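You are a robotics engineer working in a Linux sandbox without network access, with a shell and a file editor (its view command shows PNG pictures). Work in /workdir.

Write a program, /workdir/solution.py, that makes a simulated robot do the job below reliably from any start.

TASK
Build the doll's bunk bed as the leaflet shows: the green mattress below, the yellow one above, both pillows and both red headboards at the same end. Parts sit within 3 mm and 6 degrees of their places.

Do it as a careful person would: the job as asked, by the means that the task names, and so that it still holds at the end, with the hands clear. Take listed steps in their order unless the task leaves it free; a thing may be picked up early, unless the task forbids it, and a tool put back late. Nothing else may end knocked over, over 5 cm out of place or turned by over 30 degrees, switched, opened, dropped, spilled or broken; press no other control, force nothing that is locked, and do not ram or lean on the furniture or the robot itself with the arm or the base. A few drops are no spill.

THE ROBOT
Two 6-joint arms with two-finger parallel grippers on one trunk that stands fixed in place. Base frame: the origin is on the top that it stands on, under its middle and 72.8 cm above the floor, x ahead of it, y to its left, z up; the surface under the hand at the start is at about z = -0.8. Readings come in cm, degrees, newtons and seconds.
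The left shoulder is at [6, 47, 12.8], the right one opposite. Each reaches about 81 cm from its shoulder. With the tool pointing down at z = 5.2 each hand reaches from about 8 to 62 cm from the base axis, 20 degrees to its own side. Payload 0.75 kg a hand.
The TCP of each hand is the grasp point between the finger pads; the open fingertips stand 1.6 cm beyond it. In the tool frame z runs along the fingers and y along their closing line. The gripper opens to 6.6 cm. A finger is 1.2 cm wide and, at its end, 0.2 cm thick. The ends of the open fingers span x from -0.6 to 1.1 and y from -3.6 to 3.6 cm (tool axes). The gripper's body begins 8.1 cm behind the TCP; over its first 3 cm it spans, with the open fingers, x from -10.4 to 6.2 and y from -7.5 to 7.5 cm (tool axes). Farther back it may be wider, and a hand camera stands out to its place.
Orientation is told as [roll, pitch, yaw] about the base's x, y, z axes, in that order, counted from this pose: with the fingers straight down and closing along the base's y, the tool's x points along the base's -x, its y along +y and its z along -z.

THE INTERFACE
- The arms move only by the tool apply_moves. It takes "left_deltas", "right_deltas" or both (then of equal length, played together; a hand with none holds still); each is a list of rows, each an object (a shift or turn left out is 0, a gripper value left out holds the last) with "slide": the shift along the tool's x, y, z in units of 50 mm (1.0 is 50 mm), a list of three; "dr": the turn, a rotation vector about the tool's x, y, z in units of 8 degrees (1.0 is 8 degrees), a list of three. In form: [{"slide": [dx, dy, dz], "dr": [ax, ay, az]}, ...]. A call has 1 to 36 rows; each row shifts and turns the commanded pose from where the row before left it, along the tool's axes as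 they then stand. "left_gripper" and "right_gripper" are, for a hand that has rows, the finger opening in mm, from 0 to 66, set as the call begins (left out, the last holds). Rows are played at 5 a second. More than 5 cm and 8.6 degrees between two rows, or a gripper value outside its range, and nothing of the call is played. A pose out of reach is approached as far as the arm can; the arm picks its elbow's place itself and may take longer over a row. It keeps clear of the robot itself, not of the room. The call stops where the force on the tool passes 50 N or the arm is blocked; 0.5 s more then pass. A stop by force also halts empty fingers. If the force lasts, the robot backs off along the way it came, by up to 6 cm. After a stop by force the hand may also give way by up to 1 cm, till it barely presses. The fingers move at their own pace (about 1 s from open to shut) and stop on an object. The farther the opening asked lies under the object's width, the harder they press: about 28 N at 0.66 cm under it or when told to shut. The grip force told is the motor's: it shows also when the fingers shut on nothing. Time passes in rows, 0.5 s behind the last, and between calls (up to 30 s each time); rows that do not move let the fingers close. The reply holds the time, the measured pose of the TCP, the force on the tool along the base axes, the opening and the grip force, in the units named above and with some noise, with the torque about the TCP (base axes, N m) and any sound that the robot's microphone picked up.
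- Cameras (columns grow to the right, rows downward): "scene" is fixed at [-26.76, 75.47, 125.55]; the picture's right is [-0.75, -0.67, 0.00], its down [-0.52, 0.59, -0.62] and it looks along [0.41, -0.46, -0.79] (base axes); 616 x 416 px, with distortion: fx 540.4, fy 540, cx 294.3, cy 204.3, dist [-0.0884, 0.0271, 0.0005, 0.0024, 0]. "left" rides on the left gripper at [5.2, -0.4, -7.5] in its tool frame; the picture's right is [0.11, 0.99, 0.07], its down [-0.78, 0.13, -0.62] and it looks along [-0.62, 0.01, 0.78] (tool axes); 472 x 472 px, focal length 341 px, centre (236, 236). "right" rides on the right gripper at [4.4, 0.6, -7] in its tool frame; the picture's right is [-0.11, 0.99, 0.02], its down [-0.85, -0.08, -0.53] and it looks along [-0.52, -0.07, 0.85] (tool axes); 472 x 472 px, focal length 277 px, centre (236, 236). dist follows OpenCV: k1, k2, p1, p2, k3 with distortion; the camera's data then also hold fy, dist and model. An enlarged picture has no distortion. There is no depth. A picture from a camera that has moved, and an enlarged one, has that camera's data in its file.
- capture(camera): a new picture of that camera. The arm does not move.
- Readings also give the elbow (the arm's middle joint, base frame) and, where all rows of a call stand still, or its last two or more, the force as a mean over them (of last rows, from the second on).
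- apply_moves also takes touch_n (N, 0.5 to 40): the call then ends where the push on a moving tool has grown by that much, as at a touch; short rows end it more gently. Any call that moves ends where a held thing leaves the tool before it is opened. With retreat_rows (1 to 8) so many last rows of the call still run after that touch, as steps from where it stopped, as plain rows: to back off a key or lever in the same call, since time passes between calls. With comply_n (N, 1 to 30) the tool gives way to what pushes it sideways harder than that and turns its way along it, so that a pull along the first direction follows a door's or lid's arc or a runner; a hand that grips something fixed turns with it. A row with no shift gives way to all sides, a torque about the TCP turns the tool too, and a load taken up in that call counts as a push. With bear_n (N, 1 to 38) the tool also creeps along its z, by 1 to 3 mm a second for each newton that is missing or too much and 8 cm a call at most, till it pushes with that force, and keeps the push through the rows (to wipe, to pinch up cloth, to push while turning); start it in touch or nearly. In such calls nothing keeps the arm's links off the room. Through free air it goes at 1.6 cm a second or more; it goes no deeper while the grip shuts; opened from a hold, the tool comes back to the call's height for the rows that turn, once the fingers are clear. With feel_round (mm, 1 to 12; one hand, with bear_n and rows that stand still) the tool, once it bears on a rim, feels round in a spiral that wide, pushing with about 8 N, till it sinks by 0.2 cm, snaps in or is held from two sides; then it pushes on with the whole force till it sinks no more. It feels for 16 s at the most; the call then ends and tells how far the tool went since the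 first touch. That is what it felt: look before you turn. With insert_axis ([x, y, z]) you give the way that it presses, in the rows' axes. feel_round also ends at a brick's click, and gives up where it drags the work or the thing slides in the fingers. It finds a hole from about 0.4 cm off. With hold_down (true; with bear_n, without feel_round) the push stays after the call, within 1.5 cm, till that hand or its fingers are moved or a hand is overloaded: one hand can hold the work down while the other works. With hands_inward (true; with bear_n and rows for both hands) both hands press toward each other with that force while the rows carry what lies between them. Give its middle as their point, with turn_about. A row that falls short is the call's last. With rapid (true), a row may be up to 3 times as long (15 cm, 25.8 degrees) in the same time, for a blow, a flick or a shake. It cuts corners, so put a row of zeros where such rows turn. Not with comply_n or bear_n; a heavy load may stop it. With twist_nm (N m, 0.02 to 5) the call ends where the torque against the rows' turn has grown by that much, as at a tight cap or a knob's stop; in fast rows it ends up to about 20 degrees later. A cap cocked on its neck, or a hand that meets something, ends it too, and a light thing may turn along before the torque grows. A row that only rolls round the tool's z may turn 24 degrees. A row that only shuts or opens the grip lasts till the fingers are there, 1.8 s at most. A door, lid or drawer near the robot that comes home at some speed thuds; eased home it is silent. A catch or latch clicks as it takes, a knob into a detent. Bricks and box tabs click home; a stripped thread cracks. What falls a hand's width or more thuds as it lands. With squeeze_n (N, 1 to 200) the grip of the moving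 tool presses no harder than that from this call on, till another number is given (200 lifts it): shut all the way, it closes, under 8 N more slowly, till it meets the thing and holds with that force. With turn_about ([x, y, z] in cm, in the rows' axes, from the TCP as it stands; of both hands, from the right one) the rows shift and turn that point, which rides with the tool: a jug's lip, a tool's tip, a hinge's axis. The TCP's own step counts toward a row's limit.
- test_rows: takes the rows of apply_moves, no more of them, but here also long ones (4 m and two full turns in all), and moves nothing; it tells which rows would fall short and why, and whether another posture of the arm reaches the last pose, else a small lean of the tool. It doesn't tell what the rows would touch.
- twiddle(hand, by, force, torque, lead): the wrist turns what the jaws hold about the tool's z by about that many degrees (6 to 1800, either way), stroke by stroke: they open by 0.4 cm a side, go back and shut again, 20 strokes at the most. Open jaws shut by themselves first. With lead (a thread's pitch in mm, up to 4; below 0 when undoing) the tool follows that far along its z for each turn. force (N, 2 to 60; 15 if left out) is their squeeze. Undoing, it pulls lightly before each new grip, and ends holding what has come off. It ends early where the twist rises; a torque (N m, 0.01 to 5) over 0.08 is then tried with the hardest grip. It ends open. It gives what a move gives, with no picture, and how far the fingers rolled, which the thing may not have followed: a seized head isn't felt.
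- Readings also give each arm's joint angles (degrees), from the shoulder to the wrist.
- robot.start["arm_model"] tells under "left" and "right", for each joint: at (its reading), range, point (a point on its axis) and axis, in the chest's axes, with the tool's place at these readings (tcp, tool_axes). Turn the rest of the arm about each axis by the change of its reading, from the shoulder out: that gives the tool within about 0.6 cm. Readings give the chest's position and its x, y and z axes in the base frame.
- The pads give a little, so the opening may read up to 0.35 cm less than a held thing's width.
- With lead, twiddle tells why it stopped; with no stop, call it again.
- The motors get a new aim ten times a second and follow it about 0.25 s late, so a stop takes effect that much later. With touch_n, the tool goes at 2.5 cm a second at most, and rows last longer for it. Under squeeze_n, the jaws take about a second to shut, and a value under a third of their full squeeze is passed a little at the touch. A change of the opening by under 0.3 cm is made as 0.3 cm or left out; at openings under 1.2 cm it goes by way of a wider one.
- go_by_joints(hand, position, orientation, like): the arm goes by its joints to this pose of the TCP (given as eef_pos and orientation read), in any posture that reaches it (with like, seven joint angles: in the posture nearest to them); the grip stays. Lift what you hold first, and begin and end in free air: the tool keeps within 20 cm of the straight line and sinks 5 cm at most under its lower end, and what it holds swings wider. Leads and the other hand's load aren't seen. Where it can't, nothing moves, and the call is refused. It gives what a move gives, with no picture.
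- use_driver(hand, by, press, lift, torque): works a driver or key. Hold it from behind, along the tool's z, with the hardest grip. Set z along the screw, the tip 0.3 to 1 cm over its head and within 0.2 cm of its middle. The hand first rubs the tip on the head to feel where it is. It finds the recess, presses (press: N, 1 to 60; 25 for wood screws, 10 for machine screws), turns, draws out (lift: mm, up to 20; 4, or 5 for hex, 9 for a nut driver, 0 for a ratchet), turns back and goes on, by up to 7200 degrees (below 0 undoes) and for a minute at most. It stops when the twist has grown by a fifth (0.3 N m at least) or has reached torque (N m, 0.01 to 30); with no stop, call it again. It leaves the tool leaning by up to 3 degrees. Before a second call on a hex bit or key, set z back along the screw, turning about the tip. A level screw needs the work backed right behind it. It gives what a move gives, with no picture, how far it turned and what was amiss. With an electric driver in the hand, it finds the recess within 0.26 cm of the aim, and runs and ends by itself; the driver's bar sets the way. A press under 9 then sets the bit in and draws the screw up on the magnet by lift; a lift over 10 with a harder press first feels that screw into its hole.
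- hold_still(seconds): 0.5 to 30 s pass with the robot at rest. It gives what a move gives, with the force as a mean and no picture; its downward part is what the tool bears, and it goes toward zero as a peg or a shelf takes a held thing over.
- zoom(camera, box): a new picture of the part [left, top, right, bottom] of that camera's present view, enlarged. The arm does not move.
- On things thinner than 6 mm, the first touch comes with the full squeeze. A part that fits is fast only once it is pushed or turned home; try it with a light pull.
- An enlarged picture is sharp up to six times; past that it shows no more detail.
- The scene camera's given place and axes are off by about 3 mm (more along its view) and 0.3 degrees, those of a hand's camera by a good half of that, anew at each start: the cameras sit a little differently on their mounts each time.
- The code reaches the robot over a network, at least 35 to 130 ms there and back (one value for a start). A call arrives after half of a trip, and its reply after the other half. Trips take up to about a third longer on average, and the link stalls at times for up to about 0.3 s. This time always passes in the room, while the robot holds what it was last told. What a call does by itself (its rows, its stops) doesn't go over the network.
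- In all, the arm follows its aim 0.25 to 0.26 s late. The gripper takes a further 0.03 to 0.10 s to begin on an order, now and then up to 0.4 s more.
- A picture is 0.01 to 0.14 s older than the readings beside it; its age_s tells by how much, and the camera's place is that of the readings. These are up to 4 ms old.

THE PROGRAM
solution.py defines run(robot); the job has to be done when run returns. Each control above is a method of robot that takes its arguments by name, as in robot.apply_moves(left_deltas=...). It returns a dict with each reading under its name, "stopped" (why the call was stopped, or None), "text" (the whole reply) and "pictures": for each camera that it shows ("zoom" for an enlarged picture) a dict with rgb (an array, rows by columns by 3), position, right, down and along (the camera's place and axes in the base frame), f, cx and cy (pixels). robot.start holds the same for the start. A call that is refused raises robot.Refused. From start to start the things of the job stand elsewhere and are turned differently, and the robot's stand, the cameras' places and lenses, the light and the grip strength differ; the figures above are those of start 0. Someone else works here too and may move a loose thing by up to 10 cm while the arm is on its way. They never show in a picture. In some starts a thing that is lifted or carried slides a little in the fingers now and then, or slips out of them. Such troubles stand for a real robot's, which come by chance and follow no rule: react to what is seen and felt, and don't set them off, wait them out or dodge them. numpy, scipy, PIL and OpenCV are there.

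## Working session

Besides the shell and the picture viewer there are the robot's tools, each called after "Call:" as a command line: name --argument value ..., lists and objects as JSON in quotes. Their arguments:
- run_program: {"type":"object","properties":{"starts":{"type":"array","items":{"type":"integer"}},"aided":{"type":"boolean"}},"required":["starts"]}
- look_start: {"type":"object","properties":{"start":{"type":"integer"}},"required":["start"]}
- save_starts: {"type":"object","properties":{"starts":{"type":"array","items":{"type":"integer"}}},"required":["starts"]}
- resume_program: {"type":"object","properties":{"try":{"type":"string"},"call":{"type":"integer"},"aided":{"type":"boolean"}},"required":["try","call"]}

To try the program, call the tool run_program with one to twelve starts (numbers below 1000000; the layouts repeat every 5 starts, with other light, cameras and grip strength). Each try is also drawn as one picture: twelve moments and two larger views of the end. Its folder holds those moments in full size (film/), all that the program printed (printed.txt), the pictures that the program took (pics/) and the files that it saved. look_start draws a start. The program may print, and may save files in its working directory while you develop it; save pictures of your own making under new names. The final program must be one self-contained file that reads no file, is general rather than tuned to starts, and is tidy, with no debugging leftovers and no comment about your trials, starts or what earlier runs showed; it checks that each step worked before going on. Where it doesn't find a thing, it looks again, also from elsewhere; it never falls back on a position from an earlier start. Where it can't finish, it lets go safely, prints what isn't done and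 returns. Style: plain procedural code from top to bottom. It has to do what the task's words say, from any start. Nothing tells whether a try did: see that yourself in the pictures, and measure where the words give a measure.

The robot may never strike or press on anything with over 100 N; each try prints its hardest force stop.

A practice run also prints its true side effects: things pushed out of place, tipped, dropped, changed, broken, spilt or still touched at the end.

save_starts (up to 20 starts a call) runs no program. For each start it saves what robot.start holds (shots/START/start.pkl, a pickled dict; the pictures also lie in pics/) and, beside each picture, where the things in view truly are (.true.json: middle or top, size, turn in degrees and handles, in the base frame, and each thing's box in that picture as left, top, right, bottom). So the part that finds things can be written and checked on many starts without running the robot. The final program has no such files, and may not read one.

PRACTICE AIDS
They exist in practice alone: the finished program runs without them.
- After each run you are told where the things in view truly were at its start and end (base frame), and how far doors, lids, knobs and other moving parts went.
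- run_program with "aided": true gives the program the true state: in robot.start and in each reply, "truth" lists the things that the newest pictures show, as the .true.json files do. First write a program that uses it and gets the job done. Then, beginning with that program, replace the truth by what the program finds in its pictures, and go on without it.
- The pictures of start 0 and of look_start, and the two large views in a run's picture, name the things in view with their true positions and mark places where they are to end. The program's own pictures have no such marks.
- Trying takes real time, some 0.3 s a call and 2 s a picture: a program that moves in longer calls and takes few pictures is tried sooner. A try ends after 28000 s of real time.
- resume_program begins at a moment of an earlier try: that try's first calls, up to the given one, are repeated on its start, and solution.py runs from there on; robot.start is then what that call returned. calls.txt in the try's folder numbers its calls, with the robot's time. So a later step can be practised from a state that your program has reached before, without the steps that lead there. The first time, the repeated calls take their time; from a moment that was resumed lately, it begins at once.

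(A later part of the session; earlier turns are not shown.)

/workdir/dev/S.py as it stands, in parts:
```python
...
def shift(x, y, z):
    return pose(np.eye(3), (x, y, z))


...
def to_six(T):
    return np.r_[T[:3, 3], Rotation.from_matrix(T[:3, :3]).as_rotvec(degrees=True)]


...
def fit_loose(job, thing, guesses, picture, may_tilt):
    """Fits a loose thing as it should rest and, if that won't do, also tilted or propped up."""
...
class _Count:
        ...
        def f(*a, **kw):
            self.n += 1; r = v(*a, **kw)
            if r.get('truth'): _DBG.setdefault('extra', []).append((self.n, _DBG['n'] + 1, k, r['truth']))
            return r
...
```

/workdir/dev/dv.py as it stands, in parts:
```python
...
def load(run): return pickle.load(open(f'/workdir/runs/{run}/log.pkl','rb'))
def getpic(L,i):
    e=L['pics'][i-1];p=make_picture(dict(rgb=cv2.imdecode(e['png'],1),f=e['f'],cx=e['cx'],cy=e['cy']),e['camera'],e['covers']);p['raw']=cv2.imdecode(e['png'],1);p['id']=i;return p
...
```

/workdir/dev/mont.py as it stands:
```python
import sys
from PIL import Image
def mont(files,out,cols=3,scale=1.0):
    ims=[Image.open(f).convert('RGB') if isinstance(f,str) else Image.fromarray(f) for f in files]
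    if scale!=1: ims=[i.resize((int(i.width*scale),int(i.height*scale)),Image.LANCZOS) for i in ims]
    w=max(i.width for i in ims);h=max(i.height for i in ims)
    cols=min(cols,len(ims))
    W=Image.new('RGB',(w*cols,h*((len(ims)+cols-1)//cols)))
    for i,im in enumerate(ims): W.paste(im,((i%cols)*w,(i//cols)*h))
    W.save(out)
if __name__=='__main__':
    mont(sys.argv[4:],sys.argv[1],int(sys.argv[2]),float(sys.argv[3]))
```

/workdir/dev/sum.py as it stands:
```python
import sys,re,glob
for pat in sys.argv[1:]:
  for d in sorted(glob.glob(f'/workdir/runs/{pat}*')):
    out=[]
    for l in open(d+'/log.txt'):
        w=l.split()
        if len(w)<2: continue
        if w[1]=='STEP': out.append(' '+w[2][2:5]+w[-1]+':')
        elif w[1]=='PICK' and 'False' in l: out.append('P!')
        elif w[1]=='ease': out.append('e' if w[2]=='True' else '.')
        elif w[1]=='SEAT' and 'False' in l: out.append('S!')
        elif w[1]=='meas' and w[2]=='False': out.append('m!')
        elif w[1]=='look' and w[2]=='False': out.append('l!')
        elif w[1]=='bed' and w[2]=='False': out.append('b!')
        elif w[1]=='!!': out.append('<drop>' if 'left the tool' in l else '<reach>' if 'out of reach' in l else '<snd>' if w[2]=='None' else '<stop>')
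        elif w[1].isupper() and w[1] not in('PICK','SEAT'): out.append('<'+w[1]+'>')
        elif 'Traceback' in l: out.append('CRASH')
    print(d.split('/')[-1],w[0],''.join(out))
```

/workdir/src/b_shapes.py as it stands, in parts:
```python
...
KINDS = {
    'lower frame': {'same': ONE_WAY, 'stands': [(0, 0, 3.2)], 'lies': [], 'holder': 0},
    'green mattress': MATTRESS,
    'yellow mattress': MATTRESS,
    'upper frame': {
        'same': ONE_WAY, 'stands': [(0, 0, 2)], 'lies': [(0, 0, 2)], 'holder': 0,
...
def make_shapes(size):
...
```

```bash
cd /workdir/dev && cat dv.py | head -30; cat > /tmp/t58.py <<'E'
import sys,os; sys.path.insert(0,'/workdir/dev'); os.chdir('/workdir/dev')
from dv import *
import glob
run='036_start58'; L=load(run)
job=pickle.load(open(f'/workdir/runs/{run}/state74.pkl','rb'))[1]; job['shapes']=make_shapes(job['size'])
job['things']=[t for t in job['things'] if t['kind']!='slat' or t['pose'][0,3]<25]
wide=getpic(L,21); close=getpic(L,27)
F=L['pics'][26]['fits']
guesses=[f['guess'] for f in F[:-1]]
print([g[:3,3].round(1) for g in guesses[::5]])
guess=guesses[0]; sight=(guess-wide['camera'])[:3,3]
rises={job['board']+h*job['size']-guess[2,3] for *_,h in KINDS['slat']['stands']}
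extra=[shift(*sight*r/sight[2])@guess for r in rises if .3<abs(r)<1]
th={'kind':'slat','pose':guess,'seated':False}
for g in (guesses,guesses+extra):
    T,s=fit_loose(job,th,g,close,False); print(to_six(T),s)
E
python3 /tmp/t58.py
```

```text
import sys,os,pickle,time
sys.path.insert(0,'/workdir/dev')
_src=''.join(open('/workdir/src/'+f).read() for f in sorted(os.listdir('/workdir/src')) if f.endswith('.py'))
open('/tmp/S_clean.py','w').write(_src);exec(compile(_src,'/tmp/S_clean.py','exec'))
from mont import mont
np.set_printoptions(suppress=True,linewidth=200,precision=2)
def load(run): return pickle.load(open(f'/workdir/runs/{run}/log.pkl','rb'))
def getpic(L,i):
    e=L['pics'][i-1];p=make_picture(dict(rgb=cv2.imdecode(e['png'],1),f=e['f'],cx=e['cx'],cy=e['cy']),e['camera'],e['covers']);p['raw']=cv2.imdecode(e['png'],1);p['id']=i;return p
def dot(im,uv,c,r=12):
    for u,v in np.reshape(uv,(-1,2)): cv2.circle(im,(int(np.clip(u,-999,999)*16),int(np.clip(v,-999,999)*16)),r,c,-1,cv2.LINE_AA,4)
def drawbox(im,p,boxes,T,c=(0,255,0)):
    for b in boxes:
        P=carry(T,box_corners([b]))
        for i in range(8):
            for k in(1,2,4):
                if not i&k:
                    Q=np.linspace(P[i],P[i+k],20);Q=Q[carry(inv(p['camera']),Q)[:,2]>.5]
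                    if len(Q)>1: cv2.polylines(im,[(project(p,Q)*16).astype(np.int32)],False,c,1,cv2.LINE_AA,4)
def draw(p,items,im=None,text=''):
    im=p['raw'].copy() if im is None else im
    for (sh,T,*cv),c in zip(items,[(0,255,0),(255,0,255),(0,255,255),(255,255,0)]*9): dot(im,seen_edges(sh,T,p,cv[0] if cv else [])[1],c,10)
    cv2.putText(im,f"{p['id']} {text}",(3,14),0,.5,(0,0,0),3);cv2.putText(im,f"{p['id']} {text}",(3,14),0,.5,(255,255,255));return im
def show(run,ids,cols=3,scale=1,plain=False):
    L=load(run) if isinstance(run,str) else run;ims=[]
    for i in ids:
        p=getpic(L,i);last={}
        for f in L['pics'][i-1]['fits']:
            if id(f['shape']) not in last or f['score']>=last[id(f['shape'])]['score']: last[id(f['shape'])]=f
        im=p['raw'].copy()
[array([ 18.6, -14.3,   1. ])]
[ 18.6  -14.29   0.9    0.01  -1.2   86.92] 0.6718317607977687
[ 18.43 -14.42   1.51  -0.92   1.08  87.14] 0.9395783269509974
```

```bash
cd /workdir && rm -rf /tmp/src_037 && cp -r src /tmp/src_037 && df -h /workdir | tail -1 && du -sh runs
```

```text
/dev/vda        252G   11G   72G  13% /
7.9G	runs
```

Call:
run_program --starts '[60,61,62,63,64,65,66,67]'

```text
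start 60: the program ran to its end; ended at 875 s after 595 calls; force stops 0; side effects: none; picture: runs/037_start60/film.png
truly, at the start (base frame, cm): bed post middle [39.1, 31.5, 4.9], turned 72.0 degrees; bed post middle [39.4, 27.8, 4.9], turned 76.0 degrees; bed post middle [39.8, 24.1, 4.9], turned 6.0 degrees; bed post middle [40.1, 20.3, 4.9], turned -174.0 degrees; upper bunk frame middle [30.9, 23.9, 2.3], turned -95.0 degrees; bed slat middle [23.9, -13.3, 1.1], turned 90.0 degrees; bed slat middle [24.4, -17.9, 1.1], turned -55.0 degrees; bed slat middle [24.8, -22.6, 1.1], turned -85.0 degrees; green mattress middle [20.0, 24.1, 1.3], turned -85.0 degrees; yellow mattress middle [28.8, -30.2, 1.3], turned 5.0 degrees; guard rail middle [37.3, -15.3, 2.3], turned 95.0 degrees; bunk ladder middle [39.3, -26.9, 7.0], turned -85.0 degrees; lower bunk frame middle [25.8, 2.5, 2.9], turned -85.0 degrees; blue work board middle [32.8, 3.1, 0.6], turned -85.0 degrees; leaflet middle [55.8, 43.9, 12.5], turned -85.0 degrees
truly, at the end (base frame, cm): bed post middle [30.0, -5.1, 6.4], turned 15.0 degrees; bed post middle [23.0, -5.6, 6.4], turned 31.0 degrees; bed post middle [28.8, 10.2, 6.4], turned -32.0 degrees; bed post middle [21.9, 9.7, 6.4], turned 159.0 degrees; upper bunk frame middle [25.9, 2.3, 12.1], turned -86.0 degrees; green mattress middle [26.0, 2.2, 3.6], turned -86.0 degrees; yellow mattress middle [25.8, 2.3, 12.2], turned -86.0 degrees; guard rail middle [22.3, 4.6, 12.4], turned 93.0 degrees; bunk ladder middle [22.4, -2.2, 7.0], turned -86.0 degrees; lower bunk frame middle [25.9, 2.3, 2.9], turned -86.0 degrees; blue work board middle [32.8, 3.1, 0.6], turned -85.0 degrees
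truly, parts that move: toy crane skip slides from 0 (shut) to 150 (open) mm: -0 at the start, -0 to -0 on the way, -0 at the end

start 61: the program ran to its end; ended at 2002 s after 1094 calls; force stops 0; side effects: none; picture: runs/037_start61/film.png
truly, at the start (base frame, cm): bed post middle [42.7, 25.9, 5.2], turned -1.0 degrees; bed post middle [42.4, 22.1, 5.2], turned 104.0 degrees; bed post middle [42.1, 18.2, 5.2], turned -67.0 degrees; bed post middle [41.8, 14.4, 5.2], turned -43.0 degrees; upper bunk frame middle [33.8, 21.0, 2.5], turned 84.0 degrees; bed slat middle [19.5, -16.7, 1.3], turned -95.0 degrees; bed slat middle [19.1, -21.5, 1.3], turned 85.0 degrees; bed slat middle [18.7, -26.3, 1.3], turned 85.0 degrees; green mattress middle [22.1, 21.8, 1.5], turned -95.0 degrees; yellow mattress middle [21.5, -34.8, 1.5], turned -5.0 degrees; guard rail middle [32.7, -21.2, 2.5], turned 85.0 degrees; bunk ladder middle [32.7, -33.3, 7.4], turned -95.0 degrees; lower bunk frame middle [24.1, -1.1, 3.1], turned -95.0 degrees; blue work board middle [31.4, -1.7, 0.8], turned -95.0 degrees; leaflet middle [61.0, 34.6, 12.6], turned -95.0 degrees; toy crane jib middle [78.2, -17.4, 13.8], turned to 0.0 degrees (shut 0.0, open 90.0)
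truly, at the end (base frame, cm): bed post middle [27.2, -9.3, 6.8], turned -27.0 degrees; bed post middle [21.2, 7.0, 6.8], turned 72.0 degrees; bed post middle [20.0, -8.7, 6.8], turned -97.0 degrees; bed post middle [28.3, 6.5, 6.8], turned -75.0 degrees; upper bunk frame middle [24.2, -1.1, 12.6], turned -94.0 degrees; bed slat middle [24.5, 3.8, 11.0], turned 86.0 degrees; bed slat middle [24.2, -1.1, 11.0], turned 86.0 degrees; green mattress middle [24.2, -1.1, 3.8], turned -94.0 degrees; yellow mattress middle [21.5, -34.8, 1.5], turned -5.0 degrees; guard rail middle [32.7, -21.2, 2.5], turned 85.0 degrees; bunk ladder middle [32.7, -33.3, 7.4], turned -95.0 degrees; lower bunk frame middle [24.1, -1.1, 3.1], turned -94.0 degrees; blue work board middle [31.4, -1.7, 0.8], turned -95.0 degrees
truly, parts that move: toy crane jib turns from 0 (shut) to 90 (open) degrees: 0 at the start, 0 to 0 on the way, 0 at the end; toy till eight key slides from 0 (shut) to 3 (open) mm: -0 at the start, -0 to -0 on the way, -0 at the end; toy crane skip slides from 0 (shut) to 150 (open) mm: -0 at the start, -0 to -0 on the way, -0 at the end
Not done: slat, yellow mattress, guard rail, ladder

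start 62: the program ran to its end; ended at 855 s after 585 calls; force stops 0; side effects: none; picture: runs/037_start62/film.png
truly, at the start (base frame, cm): bed post middle [41.7, 30.3, 5.5], turned -162.0 degrees; bed post middle [41.7, 26.3, 5.5], turned 8.0 degrees; bed post middle [41.7, 22.4, 5.5], turned 38.0 degrees; bed post middle [41.7, 18.5, 5.5], turned -100.0 degrees; upper bunk frame middle [33.2, 25.0, 2.8], turned 82.0 degrees; bed slat middle [21.5, -14.9, 1.5], turned 90.0 degrees; bed slat middle [21.5, -19.8, 1.5], turned 139.0 degrees; bed slat middle [21.5, -24.7, 1.5], turned -90.0 degrees; green mattress middle [21.1, 24.4, 1.7], turned -90.0 degrees; yellow mattress middle [24.9, -33.0, 1.7], turned 0.0 degrees; guard rail middle [35.3, -18.3, 2.8], turned 91.0 degrees; bunk ladder middle [36.1, -30.6, 7.7], turned -90.0 degrees; lower bunk frame middle [25.0, 1.3, 3.4], turned -90.0 degrees; blue work board middle [32.3, 1.3, 1.0], turned -90.0 degrees; leaflet middle [59.0, 39.8, 12.8], turned -90.0 degrees
truly, at the end (base frame, cm): bed post middle [21.3, -6.7, 7.1], turned 154.0 degrees; bed post middle [28.6, 9.4, 7.1], turned -23.0 degrees; bed post middle [21.3, 9.4, 7.1], turned 7.0 degrees; bed post middle [28.6, -6.7, 7.1], turned -130.0 degrees; upper bunk frame middle [25.0, 1.4, 13.0], turned -90.0 degrees; green mattress middle [25.0, 1.4, 4.1], turned -90.0 degrees; yellow mattress middle [25.1, 1.3, 13.1], turned -90.0 degrees; guard rail middle [21.3, 4.0, 13.4], turned 89.0 degrees; bunk ladder middle [20.9, -3.0, 7.7], turned -90.0 degrees; lower bunk frame middle [24.9, 1.4, 3.4], turned -90.0 degrees; blue work board middle [32.3, 1.3, 1.0], turned -90.0 degrees

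start 63: the program ran to its end; ended at 826 s after 547 calls; force stops 0; side effects: none; picture: runs/037_start63/film.png
truly, at the start (base frame, cm): bed post middle [40.6, 27.5, 5.7], turned 180.0 degrees; bed post middle [40.3, 23.8, 5.7], turned 103.0 degrees; bed post middle [40.1, 20.0, 5.7], turned -134.0 degrees; bed post middle [39.9, 16.2, 5.7], turned -3.0 degrees; upper bunk frame middle [33.2, 21.2, 3.0], turned 93.0 degrees; bed slat middle [18.7, -14.7, 1.8], turned 87.0 degrees; bed slat middle [18.4, -19.4, 1.8], turned -93.0 degrees; bed slat middle [16.8, -24.5, 1.8], turned -82.0 degrees; green mattress middle [20.4, 23.0, 2.0], turned -93.0 degrees; yellow mattress middle [21.0, -32.3, 2.0], turned -3.0 degrees; guard rail middle [31.7, -18.8, 3.0], turned 87.0 degrees; bunk ladder middle [31.9, -30.6, 7.8], turned -93.0 degrees; lower bunk frame middle [22.9, 0.7, 3.6], turned -93.0 degrees; blue work board middle [30.0, 0.3, 1.4], turned -93.0 degrees; leaflet middle [58.9, 37.1, 13.2], turned -93.0 degrees; toy crane jib middle [72.2, -4.5, 14.4], turned to 0.0 degrees (shut 0.0, open 90.0)
truly, at the end (base frame, cm): bed post middle [20.0, 8.5, 7.2], turned 134.0 degrees; bed post middle [26.9, 8.1, 7.2], turned 68.0 degrees; bed post middle [26.0, -7.4, 7.2], turned -170.0 degrees; bed post middle [19.0, -6.9, 7.2], turned -36.0 degrees; upper bunk frame middle [23.0, 0.6, 12.8], turned -94.0 degrees; green mattress middle [23.1, 0.6, 4.3], turned -93.0 degrees; yellow mattress middle [23.0, 0.4, 13.0], turned -94.0 degrees; guard rail middle [19.7, 3.3, 13.2], turned 86.0 degrees; bunk ladder middle [18.8, -3.4, 7.8], turned -93.0 degrees; lower bunk frame middle [22.9, 0.6, 3.6], turned -94.0 degrees; blue work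 board middle [30.0, 0.3, 1.4], turned -93.0 degrees
truly, parts that move: toy crane jib turns from 0 (shut) to 90 (open) degrees: 0 at the start, 0 to 0 on the way, 0 at the end; toy crane skip slides from 0 (shut) to 150 (open) mm: -0 at the start, -0 to -0 on the way, -0 at the end

start 64: the program ran to its end; ended at 811 s after 556 calls; force stops 0; side effects: none; picture: runs/037_start64/film.png
truly, at the start (base frame, cm): bed post middle [41.8, 31.2, 5.1], turned -72.0 degrees; bed post middle [41.8, 27.3, 5.1], turned 115.0 degrees; bed post middle [41.7, 23.5, 5.1], turned 89.0 degrees; bed post middle [41.7, 19.6, 5.1], turned 108.0 degrees; upper bunk frame middle [32.5, 27.3, 2.4], turned 86.0 degrees; bed slat middle [21.6, -12.8, 1.2], turned 89.0 degrees; bed slat middle [21.1, -16.9, 1.2], turned -86.0 degrees; bed slat middle [21.4, -22.4, 1.2], turned -91.0 degrees; green mattress middle [21.6, 25.7, 1.4], turned -91.0 degrees; yellow mattress middle [24.7, -30.6, 1.4], turned -1.0 degrees; guard rail middle [35.0, -16.3, 2.4], turned 89.0 degrees; bunk ladder middle [35.8, -28.4, 7.3], turned -91.0 degrees; lower bunk frame middle [25.1, 3.0, 3.0], turned -91.0 degrees; blue work board middle [32.3, 2.9, 0.7], turned -91.0 degrees; leaflet middle [59.5, 41.1, 12.5], turned -91.0 degrees
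truly, at the end (base frame, cm): bed post middle [21.7, 10.8, 6.6], turned -110.0 degrees; bed post middle [28.8, 10.7, 6.6], turned 85.0 degrees; bed post middle [21.4, -5.0, 6.6], turned 60.0 degrees; bed post middle [28.6, -5.1, 6.6], turned 94.0 degrees; upper bunk frame middle [25.2, 2.8, 12.4], turned -91.0 degrees; green mattress middle [25.2, 2.9, 3.7], turned -91.0 degrees; yellow mattress middle [25.1, 2.8, 12.6], turned -91.0 degrees; guard rail middle [21.7, 5.4, 12.8], turned 89.0 degrees; bunk ladder middle [21.1, -1.4, 7.3], turned -91.0 degrees; lower bunk frame middle [25.1, 2.9, 3.0], turned -91.0 degrees; blue work board middle [32.3, 2.9, 0.7], turned -91.0 degrees
truly, parts that move: toy crane jib turns from 0 (shut) to 90 (open) degrees: 0 at the start, 0 to 0 on the way, 0 at the end; toy crane crank turns from 0 (shut) to 720 (open) degrees: -0 at the start, -0 to -0 on the way, -0 at the end

start 65: the program ran to its end; ended at 971 s after 644 calls; force stops 0; side effects: none; picture: runs/037_start65/film.png
truly, at the start (base frame, cm): bed post middle [39.1, 31.5, 4.9], turned 72.0 degrees; bed post middle [39.4, 27.8, 4.9], turned 76.0 degrees; bed post middle [39.8, 24.1, 4.9], turned 6.0 degrees; bed post middle [40.1, 20.3, 4.9], turned -174.0 degrees; upper bunk frame middle [30.9, 23.9, 2.3], turned -95.0 degrees; bed slat middle [23.9, -13.3, 1.1], turned 90.0 degrees; bed slat middle [24.4, -17.9, 1.1], turned -55.0 degrees; bed slat middle [24.8, -22.6, 1.1], turned -85.0 degrees; green mattress middle [20.0, 24.1, 1.3], turned -85.0 degrees; yellow mattress middle [28.8, -30.2, 1.3], turned 5.0 degrees; guard rail middle [37.3, -15.3, 2.3], turned 95.0 degrees; bunk ladder middle [39.3, -26.9, 7.0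], turned -85.0 degrees; lower bunk frame middle [25.8, 2.5, 2.9], turned -85.0 degrees; blue work board middle [32.8, 3.1, 0.6], turned -85.0 degrees; leaflet middle [55.8, 43.9, 12.5], turned -85.0 degrees
truly, at the end (base frame, cm): bed post middle [21.6, 10.0, 6.4], turned 41.0 degrees; bed post middle [22.9, -5.3, 6.4], turned 31.0 degrees; bed post middle [28.5, 10.6, 6.4], turned -18.0 degrees; bed post middle [29.9, -4.7, 6.4], turned 174.0 degrees; upper bunk frame middle [25.7, 2.6, 12.1], turned -85.0 degrees; green mattress middle [25.8, 2.7, 3.6], turned -85.0 degrees; yellow mattress middle [25.7, 2.5, 12.2], turned -85.0 degrees; guard rail middle [22.1, 4.8, 12.4], turned 95.0 degrees; bunk ladder middle [22.2, -1.9, 7.0], turned -85.0 degrees; lower bunk frame middle [25.7, 2.6, 2.9], turned -85.0 degrees; blue work board middle [32.8, 3.1, 0.6], turned -85.0 degrees
truly, parts that move: toy crane skip slides from 0 (shut) to 150 (open) mm: -0 at the start, -0 to -0 on the way, -0 at the end

start 66: the program ran to its end; ended at 824 s after 541 calls; force stops 0; side effects: none; picture: runs/037_start66/film.png
truly, at the start (base frame, cm): bed post middle [42.7, 25.9, 5.2], turned -1.0 degrees; bed post middle [42.4, 22.1, 5.2], turned 104.0 degrees; bed post middle [42.1, 18.2, 5.2], turned -67.0 degrees; bed post middle [41.8, 14.4, 5.2], turned -43.0 degrees; upper bunk frame middle [33.8, 21.0, 2.5], turned 84.0 degrees; bed slat middle [19.5, -16.7, 1.3], turned -95.0 degrees; bed slat middle [19.1, -21.5, 1.3], turned 85.0 degrees; bed slat middle [18.7, -26.3, 1.3], turned 85.0 degrees; green mattress middle [22.1, 21.8, 1.5], turned -95.0 degrees; yellow mattress middle [21.5, -34.8, 1.5], turned -5.0 degrees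; guard rail middle [32.7, -21.2, 2.5], turned 85.0 degrees; bunk ladder middle [32.6, -33.3, 7.4], turned -95.0 degrees; lower bunk frame middle [24.1, -1.1, 3.1], turned -95.0 degrees; blue work board middle [31.4, -1.7, 0.8], turned -95.0 degrees; leaflet middle [61.0, 34.6, 12.6], turned -95.0 degrees
truly, at the end (base frame, cm): bed post middle [27.2, -9.3, 6.8], turned -23.0 degrees; bed post middle [21.2, 7.0, 6.8], turned 71.0 degrees; bed post middle [28.3, 6.4, 6.8], turned -81.0 degrees; bed post middle [20.0, -8.8, 6.8], turned -75.0 degrees; upper bunk frame middle [24.2, -1.2, 12.6], turned -94.0 degrees; green mattress middle [24.3, -1.2, 3.8], turned -94.0 degrees; yellow mattress middle [24.2, -1.3, 12.7], turned -94.0 degrees; guard rail middle [20.9, 1.6, 12.9], turned 86.0 degrees; bunk ladder middle [19.9, -5.2, 7.4], turned -93.0 degrees; lower bunk frame middle [24.2, -1.2, 3.1], turned -94.0 degrees; blue work board middle [31.4, -1.7, 0.8], turned -95.0 degrees
truly, parts that move: toy crane skip slides from 0 (shut) to 150 (open) mm: -0 at the start, -0 to -0 on the way, -0 at the end

start 67: the program ran to its end; ended at 815 s after 560 calls; force stops 0; side effects: none; picture: runs/037_start67/film.png
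truly, at the start (base frame, cm): bed post middle [41.7, 30.2, 5.5], turned -162.0 degrees; bed post middle [41.7, 26.3, 5.5], turned 8.0 degrees; bed post middle [41.7, 22.4, 5.5], turned 38.0 degrees; bed post middle [41.7, 18.5, 5.5], turned -100.0 degrees; upper bunk frame middle [33.2, 25.0, 2.8], turned 82.0 degrees; bed slat middle [21.5, -14.9, 1.5], turned 90.0 degrees; bed slat middle [21.5, -19.8, 1.5], turned 139.0 degrees; bed slat middle [21.5, -24.7, 1.5], turned -90.0 degrees; green mattress middle [21.1, 24.4, 1.7], turned -90.0 degrees; yellow mattress middle [24.9, -33.0, 1.7], turned 0.0 degrees; guard rail middle [35.3, -18.3, 2.8], turned 91.0 degrees; bunk ladder middle [36.1, -30.6, 7.7], turned -90.0 degrees; lower bunk frame middle [25.0, 1.3, 3.4], turned -90.0 degrees; blue work board middle [32.3, 1.3, 1.0], turned -90.0 degrees; leaflet middle [59.1, 39.8, 12.8], turned -90.0 degrees
truly, at the end (base frame, cm): bed post middle [28.7, -6.7, 7.1], turned 153.0 degrees; bed post middle [28.7, 9.5, 7.1], turned -23.0 degrees; bed post middle [21.4, -6.6, 7.1], turned 9.0 degrees; bed post middle [21.4, 9.5, 7.1], turned -124.0 degrees; upper bunk frame middle [25.1, 1.4, 13.0], turned -90.0 degrees; green mattress middle [25.1, 1.5, 4.1], turned -89.0 degrees; yellow mattress middle [25.1, 1.3, 13.1], turned -90.0 degrees; guard rail middle [21.5, 4.0, 13.4], turned 90.0 degrees; bunk ladder middle [21.0, -3.0, 7.7], turned -90.0 degrees; lower bunk frame middle [25.0, 1.4, 3.4], turned -90.0 degrees; blue work board middle [32.3, 1.3, 1.0], turned -90.0 degrees
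```

```bash
cd /workdir; python3 dev/sum.py 037; awk '/STEP \(.slat.*-5, 0/{f=1} f' runs/037_start61/log.txt | grep -v "    move" | cut -c1-220 | head -90
```

```text
037_start60 [1164/104]  gre76:e pos108:e pos146:e pos183:e pos220:e upp259:e sla302:....e sla382:e sla423:e yel463:<drop>e gua497:..e lad555:e
037_start61 [2361/494]  gre73:<drop>e pos107:e pos147:e pos184:e pos221:e upp259:P! upp277:<FORGET>l!P! upp284:e sla329:e sla371:.e sla420:e.<PUTBACK> sla478:<FORGET>l!P! sla481: sla632: sla785: sla933:<FORGET> sla942:<FORGET>l!P! sla947:
037_start62 [1110/84]  gre68:<drop><drop>P! gre81:<drop>e pos114:e pos152:e pos189:e pos226:e upp265:e sla311:e sla352:e sla392:e yel431:<drop>e gua464:....e lad545:e
037_start63 [1101/92]  gre71:<drop>e pos104:e pos142:e pos180:e pos219:e upp255:e sla298:e sla339:..e sla399:e yel438:e gua473:e lad510:e
037_start64 [1061/85]  gre67:<drop>e pos101:e pos140:e pos177:e pos217:e upp253:e sla296:e.e sla364:e sla406:e yel444:<drop>e gua478:e lad518:e
037_start65 [1318/141]  gre72:<drop>e pos106:e pos142:e pos182:e pos218:e upp257:e sla299:ee sla356:e sla395:e yel434:e<drop> gua467:......e lad578:<FORGET>l!P! lad581:ee
037_start66 [1063/95]  gre71:e pos103:e pos142:e pos186:e pos227:e upp265:e sla308:e sla349:e sla389:e yel427:e gua460:e lad501:e
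037_start67 [1063/96]  gre72:<drop>e pos104:e pos143:e pos181:e pos218:e upp254:e sla297:ee sla355:e sla395:e yel434:<drop>e gua467:.e lad516:e
[811/78] STEP ('slat', 'upper frame', (-5, 0, -1.2)) call 420
[812/78] plan slat (3.27, 'right', 'lean', -30) [85 -69 115 -44 52 122]
[820/78]   look True #202:0.90,0.90 [-0.09 0.13 0.04 0.02 0.66 -0.15]
[824/78]     grip 0 1.62 32.5
[827/78] PICK slat True 1.62
[834/79]   meas True 1.62 #204:92,0.89 n1:0.81 d [0.1 0 -0.1 -0.8 -0.1 0.5] off [0.04 0.14 4.33 -0.03 -12.8 -0.38] reg [0.01 -0.11 0]
[839/79]   meas True 1.62 #208:92,0.88 n1:0.79 d [0 0 0 -0.4 0.2 0.3] off [0.18 -0.01 2.63 0.37 -12.68 -0.03] reg [0.03 -0.13 0.03]
[857/79]   ease True draws 5 [0.04 -0.01 1.95] [0.03 0.07 0.98] [0.02 0.08 0.21] end [0.08 -0.04 0.04]
[859/80]   bed True #214:0.77 [-0.18 -0.04 0 0 0 0.27]
[861/80]   meas True 1.62 #212:65,0.77 n1:0.72 d [0 0.1 -0.1 1.2 1.3 0.2] off [0.01 0.06 0.22 1.35 -4.72 -0.85] reg [0.05 -0.08 0.05]
[871/80]   bed True #218:0.88 [0.18 0.04 0 0 0 -0.2]
[872/80]   meas True 1.62 #216:91,0.88 n1:0.73 d [0 -0.1 0.1 -0.9 -1.4 -0.1] off [-0.06 -0.12 2.4 -1.43 -12.59 0.77] reg [0.04 -0.16 0.03]
[890/80]   ease False draws 3 [-0.05 -0.02 1.93] [-0.04 -0.02 1.36] [-0.03 -0.06 1.2] [0.04 -0.13 0.81] [0.13 -0.13 0.8] end [0.56 -0.13 0.9]
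[899/82]   meas True 1.62 #220:94,0.90 n29:0.82 d [0.2 0 -0.1 0.1 -12.3 0] off [0.18 0.04 2.54 -12.22 -11.86 -1.1] reg [0.02 -0.13 0.02]
[899/82] PUTBACK slat
[925/82]     grip 2.42 2.42 0.1
[931/82]     grip 5.5 5.5 0.1
[931/82] STEP ('slat', 'upper frame', (-5, 0, -1.2)) call 478
[931/82] plan slat (3.27, 'right', 'lean', -30) [85 -69 115 -44 51 123]
[934/82]     grip 6.6 6.59 0.1
[935/83] FORGET slat [19.92 -16.61 1.12]
[935/83]   look False #224:0.17,0.23,0.06,0.05,0.04 [0 0 0 0 0 0]
[935/83] PICK slat False 6.59
[935/83] STEP ('slat', 'upper frame', (-5, 0, -1.2)) call 481
[943/85] spot slat #226:0.32,0.32,0.29,0.69,0.29 ->
[952/88] spot slat #228:0.52,0.55,0.28,0.58,0.09 #229:0.49,0.55,0.53,0.54,0.52 ->
[965/93] spot slat #231:0.64,0.58,0.64,0.30,0.68 #232:0.26,0.41,0.53,0.56,0.49 #233:0.68,0.65,0.64,0.55,0.65 #234:0.63,0.54,0.63,0.77,0.62 ->
[985/97] spot slat #238:0.48,0.45,0.45,0.42,0.37 #239:0.43,0.07,0.46,0.46,0.47 #240:0.34,0.37,0.38,0.40,0.35 ->
[1010/103] spot slat #244:0.70,0.70,0.71,0.69,0.73 #245:0.39,0.14,0.18,0.41,0.39 #246:0.53,0.54,0.54,0.54,0.55 #247:0.46,0.47,0.51,0.42,0.46 ->
[1023/109] spot slat #249:0.26,0.27,0.27,0.76,0.48 #250:0.14,0.17,0.05,0.05,0.16 ->
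[1034/111] spot slat #252:0.44,0.49,0.47,0.52,0.48 #253:0.38,0.43,0.33,0.43,0.44 ->
[1041/113] spot slat #255:0.50,0.48,0.46,0.48,0.49 #256:0.22,0.24,0.45,0.14,0.19 ->
[1057/119] spot slat #259:0.52,0.55,0.16,0.14,0.40 ->
[1076/124] spot slat #262:0.39,0.42,0.40,0.41,0.41 #263:0.44,0.44,0.39,0.37,0.44 #264:0.35,0.40,0.45,0.49,0.48 #265:0.38,0.44,0.43,0.43,0.44 ->
[1102/130] spot slat #269:0.52,0.50,0.50,0.43,0.47 #270:0.39,0.38,0.44,0.40,0.41 #271:0.47,0.43,0.47,0.46,0.51 ->
[1127/136] spot slat #275:0.44,0.46,0.43,0.42,0.41 #276:0.44,0.47,0.42,0.45,0.45 #277:0.40,0.41,0.38,0.41,0.42 ->
[1147/141] spot slat #280:0.43,0.42,0.43,0.44,0.43 #281:0.36,0.39,0.42,0.42,0.42 ->
[1154/144] spot slat #283:0.51,0.51,0.48,0.56,0.53 #284:0.47,0.50,0.48,0.41,0.49 ->
[1179/151] spot slat #288:0.55,0.58,0.45,0.43,0.22 ->
[1190/156] spot slat #290:0.57,0.24,0.56,0.62,0.62 #291:0.71,0.71,0.44,0.60,0.42 #292:0.45,0.41,0.11,0.45,0.46 #293:0.44,0.43,0.44,0.30,0.35 ->
[1195/157] spot slat #295:0.71,0.66,0.38,0.17,0.17 ->
[1211/161] spot slat #298:0.45,0.47,0.40,0.48,0.48 #299:0.52,0.06,0.39,0.37,0.17 #300:0.29,0.11,0.09,0.35,0.10 ->
[1237/168] spot slat #304:0.54,0.25,0.59,0.61,0.56 #305:0.52,0.51,0.49,0.42,0.39 #306:0.44,0.45,0.45,0.45,0.45 #307:0.44,0.46,0.44,0.42,0.42 ->
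[1253/175] spot slat #309:0.68,0.28,0.68,0.66,0.64 #310:0.24,0.25,0.68,0.69,0.72 #311:0.32,0.31,0.44,0.17,0.20 #312:0.46,0.54,0.56,0.59,0.27 ->
[1266/178] spot slat #314:0.40,0.38,0.10,0.06,0.46 #315:0.25,0.33,0.38,0.39,0.08 #316:0.38,0.37,0.07,0.08,0.19 #317:0.29,0.29,0.26,0.31,0.24 ->
[1275/181] spot slat #319:0.48,0.40,0.39,0.45,0.50 #320:0.26,0.33,0.39,0.38,0.32 #321:0.35,0.30,0.35,0.36,0.34 ->
[1281/182] spot slat #323:0.18,0.18,0.33,0.31,0.30 ->
[1289/187] STEP ('slat', 'upper frame', (-5, 0, -1.2)) call 632
[1301/190] spot slat #326:0.65,0.22,0.41,0.57,0.36 ->
[1310/192] spot slat #328:0.57,0.57,0.35,0.55,0.23 #329:0.42,0.50,0.60,0.60,0.21 ->
[1322/197] spot slat #331:0.50,0.34,0.45,0.59,0.50 #332:0.71,0.49,0.50,0.51,0.50 #333:0.68,0.67,0.61,0.60,0.60 #334:0.42,0.37,0.36,0.34,0.42 ->
[1341/202] spot slat #338:0.48,0.44,0.45,0.41,0.31 #339:0.42,0.07,0.31,0.46,0.46 #340:0.31,0.37,0.23,0.32,0.35 ->
[1364/208] spot slat #344:0.70,0.67,0.67,0.70,0.71 #345:0.39,0.44,0.40,0.42,0.40 #346:0.47,0.46,0.48,0.47,0.44 #347:0.29,0.28,0.51,0.62,0.40 ->
[1379/215] spot slat #349:0.25,0.23,0.23,0.77,0.21 #350:0.24,0.27,0.24,0.59,0.57 #351:0.75,0.60,0.25,0.70,0.47 #352:0.26,0.25,0.24,0.60,0.60 ->
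[1390/217] spot slat #354:0.44,0.50,0.19,0.50,0.16 #355:0.37,0.43,0.07,0.35,0.43 ->
[1397/220] spot slat #357:0.49,0.46,0.47,0.04,0.19 #358:0.36,0.36,0.40,0.37,0.32 ->
[1415/227] spot slat #361:0.69,0.69,0.27,0.49,0.23 #362:0.57,0.49,0.32,0.44,0.40 #363:0.67,0.49,0.32,0.22,0.41 ->
[1433/232] spot slat #366:0.41,0.42,0.42,0.41,0.38 #367:0.51,0.38,0.51,0.52,0.47 #368:0.43,0.47,0.40,0.36,0.43 #369:0.44,0.45,0.42,0.39,0.39 ->
[1454/238] spot slat #373:0.52,0.50,0.49,0.43,0.50 #374:0.39,0.38,0.43,0.40,0.42 #375:0.44,0.40,0.47,0.46,0.50 ->
[1478/244] spot slat #379:0.42,0.46,0.18,0.43,0.44 #380:0.46,0.47,0.43,0.44,0.42 #381:0.17,0.41,0.44,0.42,0.41 ->
[1498/249] spot slat #384:0.43,0.42,0.47,0.49,0.49 #385:0.35,0.39,0.41,0.39,0.41 ->
[1504/251] spot slat #387:0.53,0.50,0.47,0.55,0.52 #388:0.31,0.35,0.41,0.43,0.40 ->
[1529/259] spot slat #392:0.56,0.57,0.56,0.53,0.09 #393:0.55,0.55,0.55,0.55,0.27 ->
[1540/264] spot slat #395:0.71,0.71,0.64,0.46,0.35 #396:0.58,0.24,0.59,0.57,0.59 #397:0.45,0.41,0.17,0.36,0.45 #398:0.54,0.53,0.61,0.60,0.57 ->
[1545/265] spot slat #400:0.66,0.66,0.39,0.35,0.31 ->
[1563/270] spot slat #403:0.46,0.45,0.37,0.48,0.48 #404:0.51,0.39,0.42,0.29,0.47 #405:0.29,0.35,0.38,0.41,0.39 ->
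[1587/275] spot slat #409:0.56,0.22,0.64,0.63,0.57 #410:0.54,0.54,0.54,0.43,0.44 #411:0.45,0.45,0.45,0.44,0.43 ->
[1602/282] spot slat #413:0.70,0.20,0.62,0.62,0.57 #414:0.74,0.28,0.71,0.70,0.75 #415:0.27,0.35,0.39,0.17,0.43 #416:0.18,0.24,0.55,0.28,0.31 ->
[1614/285] spot slat #418:0.40,0.38,0.10,0.14,0.46 #419:0.28,0.32,0.29,0.07,0.08 #420:0.31,0.38,0.07,0.37,0.07 ->
[1621/287] spot slat #422:0.48,0.40,0.35,0.44,0.49 #423:0.30,0.32,0.40,0.33,0.37 ->
[1634/293] STEP ('slat', 'upper frame', (-5, 0, -1.2)) call 785
[1647/296] spot slat #427:0.75,0.62,0.73,0.35,0.60 #428:0.80,0.63,0.78,0.78,0.65 ->
[1666/303] spot slat #431:0.74,0.42,0.48,0.58,0.39 #432:0.62,0.41,0.57,0.57,0.47 #433:0.66,0.64,0.59,0.56,0.65 #434:0.57,0.40,0.55,0.54,0.53 ->
[1683/307] spot slat #438:0.47,0.45,0.46,0.43,0.35 #439:0.42,0.35,0.35,0.45,0.47 #440:0.27,0.34,0.35,0.35,0.08 ->
[1706/313] spot slat #444:0.70,0.67,0.71,0.60,0.71 #445:0.39,0.45,0.37,0.42,0.42 #446:0.25,0.26,0.37,0.40,0.27 #447:0.47,0.46,0.51,0.45,0.46 ->
[1719/319] spot slat #449:0.26,0.24,0.26,0.76,0.20 #450:0.26,0.28,0.22,0.59,0.60 ->
[1730/321] spot slat #452:0.43,0.46,0.47,0.49,0.48 #453:0.38,0.43,0.04,0.36,0.45 ->
[1737/323] spot slat #455:0.50,0.48,0.46,0.47,0.48 #456:0.37,0.38,0.42,0.40,0.39 ->
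[1770/333] spot slat #461:0.28,0.40,0.32,0.49,0.49 #462:0.40,0.42,0.40,0.39,0.42 #463:0.47,0.45,0.39,0.38,0.43 #464:0.44,0.43,0.43,0.41,0.32 ->
[1792/338] spot slat #468:0.52,0.50,0.49,0.52,0.50 #469:0.45,0.45,0.46,0.44,0.50 #470:0.40,0.39,0.44,0.41,0.42 ->
[1815/344] spot slat #474:0.40,0.40,0.38,0.41,0.41 #475:0.44,0.43,0.44,0.43,0.42 #476:0.46,0.48,0.45,0.44,0.43 ->
[1840/350] spot slat #479:0.40,0.44,0.44,0.44,0.44 #480:0.36,0.45,0.44,0.45,0.45 ->
[1848/352] spot slat #482:0.51,0.51,0.47,0.56,0.52 #483:0.32,0.35,0.41,0.43,0.42 ->
[1881/363] spot slat #488:0.71,0.73,0.58,0.46,0.40 #489:0.58,0.23,0.56,0.61,0.56 #490:0.44,0.41,0.44,0.44,0.46 #491:0.38,0.39,0.42,0.38,0.38 ->
[1887/364] spot slat #493:0.70,0.70,0.39,0.40,0.35 ->
[1904/368] spot slat #496:0.46,0.49,0.51,0.50,0.48 #497:0.52,0.06,0.38,0.38,0.47 #498:0.29,0.18,0.06,0.17,0.08 ->
[1931/375] spot slat #502:0.53,0.22,0.61,0.64,0.56 #503:0.51,0.61,0.10,0.44,0.23 #504:0.43,0.44,0.45,0.45,0.45 #505:0.43,0.46,0.45,0.42,0.41 ->
[1947/382] spot slat #507:0.26,0.28,0.68,0.69,0.69 #508:0.18,0.20,0.44,0.42,0.26 #509:0.23,0.27,0.67,0.67,0.69 #510:0.24,0.33,0.44,0.16,0.43 ->
[1961/385] spot slat #512:0.39,0.38,0.09,0.11,0.46 #513:0.28,0.32,0.10,0.07,0.08 #514:0.38,0.36,0.07,0.08,0.33 #515:0.42,0.41,0.37,0.39,0.12 ->
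[1970/387] spot slat #517:0.35,0.33,0.39,0.40,0.35 #518:0.27,0.22,0.12,0.10,0.43 #519:0.37,0.31,0.34,0.37,0.34 ->
```

View /workdir/runs/037_start61/film.png

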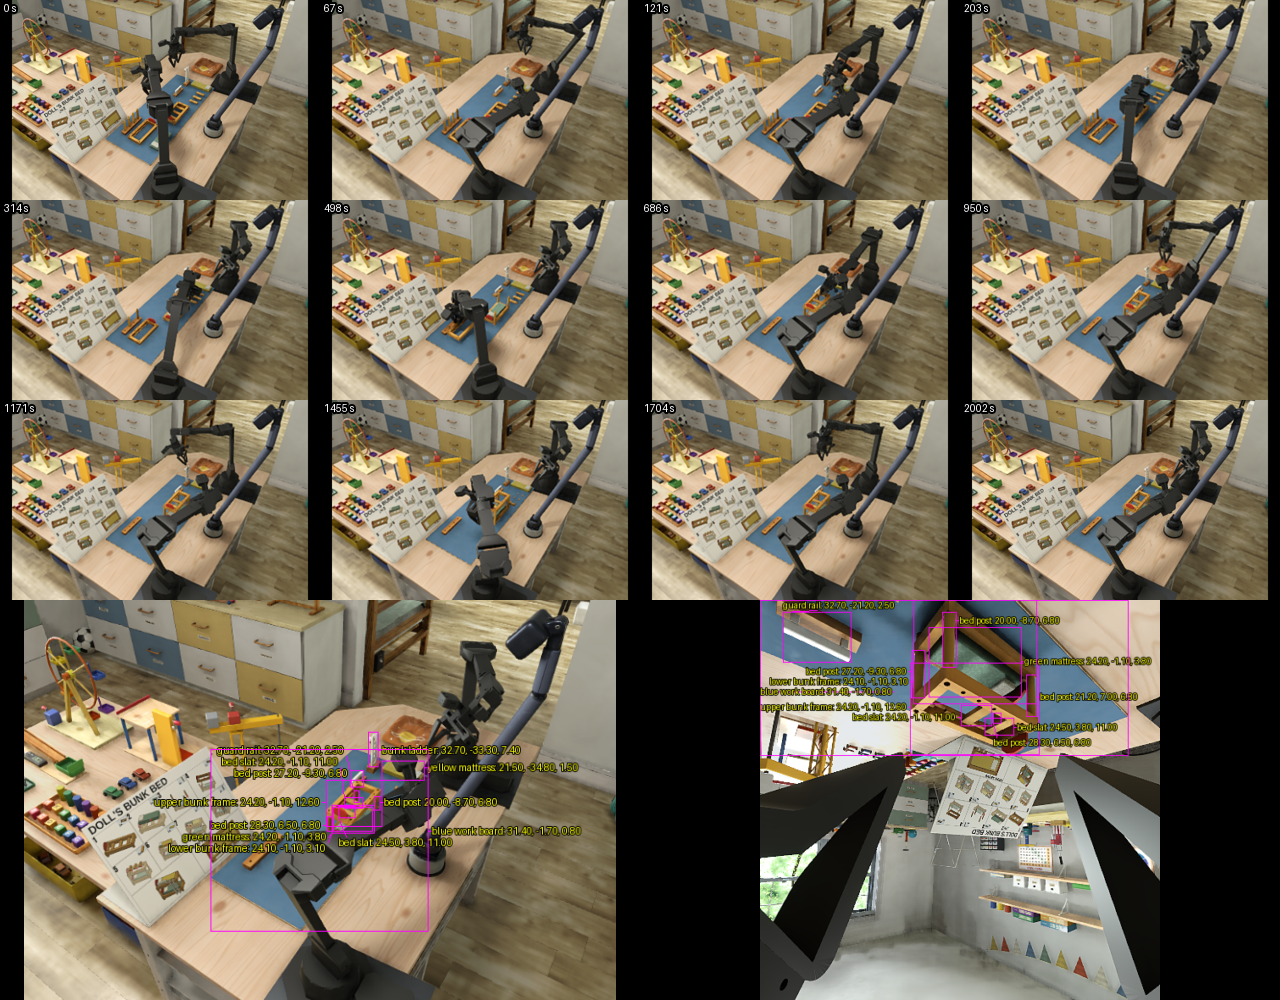

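```bash
cd /workdir && awk '/PUTBACK/{f=1} f' runs/037_start61/log.txt | cut -c1-220 | head -14; python3 dev/dv.py 037_start61 3 0.9 202 220 221 224 225 226
```

```text
[899/82] PUTBACK slat
[905/82]     move r [23.7 -6 16.2] [20 -16.6 16.2] [20 -16.6 6] miss [0.05 0.1 -0.02] [0.2 -0.2 -0.1] F [-0.8, 1.5, 3.9] t 721.8
[911/82]     move r [20 -16.6 2.5] miss [0.4 1.19 1.93] [4.1 -1.3 -0.6] F [-1.9, -0.5, 26.3] t 724.8
[925/82]     grip 2.42 2.42 0.1
[930/82]     move r [19.2 -15.5 7.7] miss [-0.08 -0.06 -0.2] [-0.6 0.3 0.2] F [1.4, -0.6, -6.0] t 733.9
[931/82]     grip 5.5 5.5 0.1
[931/82] STEP ('slat', 'upper frame', (-5, 0, -1.2)) call 478
[931/82] plan slat (3.27, 'right', 'lean', -30) [85 -69 115 -44 51 123]
[933/82]     move r [17.8 -16.4 7.7] [17.8 -16.4 5.5] miss [0.03 -0.04 0.05] [-0.1 0 -0.2] F [0.6, 1.6, 3.4] t 738.2
[934/82]     grip 6.6 6.59 0.1
[935/83] FORGET slat [19.92 -16.61 1.12]
[935/83]   look False #224:0.17,0.23,0.06,0.05,0.04 [0 0 0 0 0 0]
[935/83] PICK slat False 6.59
[935/83] STEP ('slat', 'upper frame', (-5, 0, -1.2)) call 481
```

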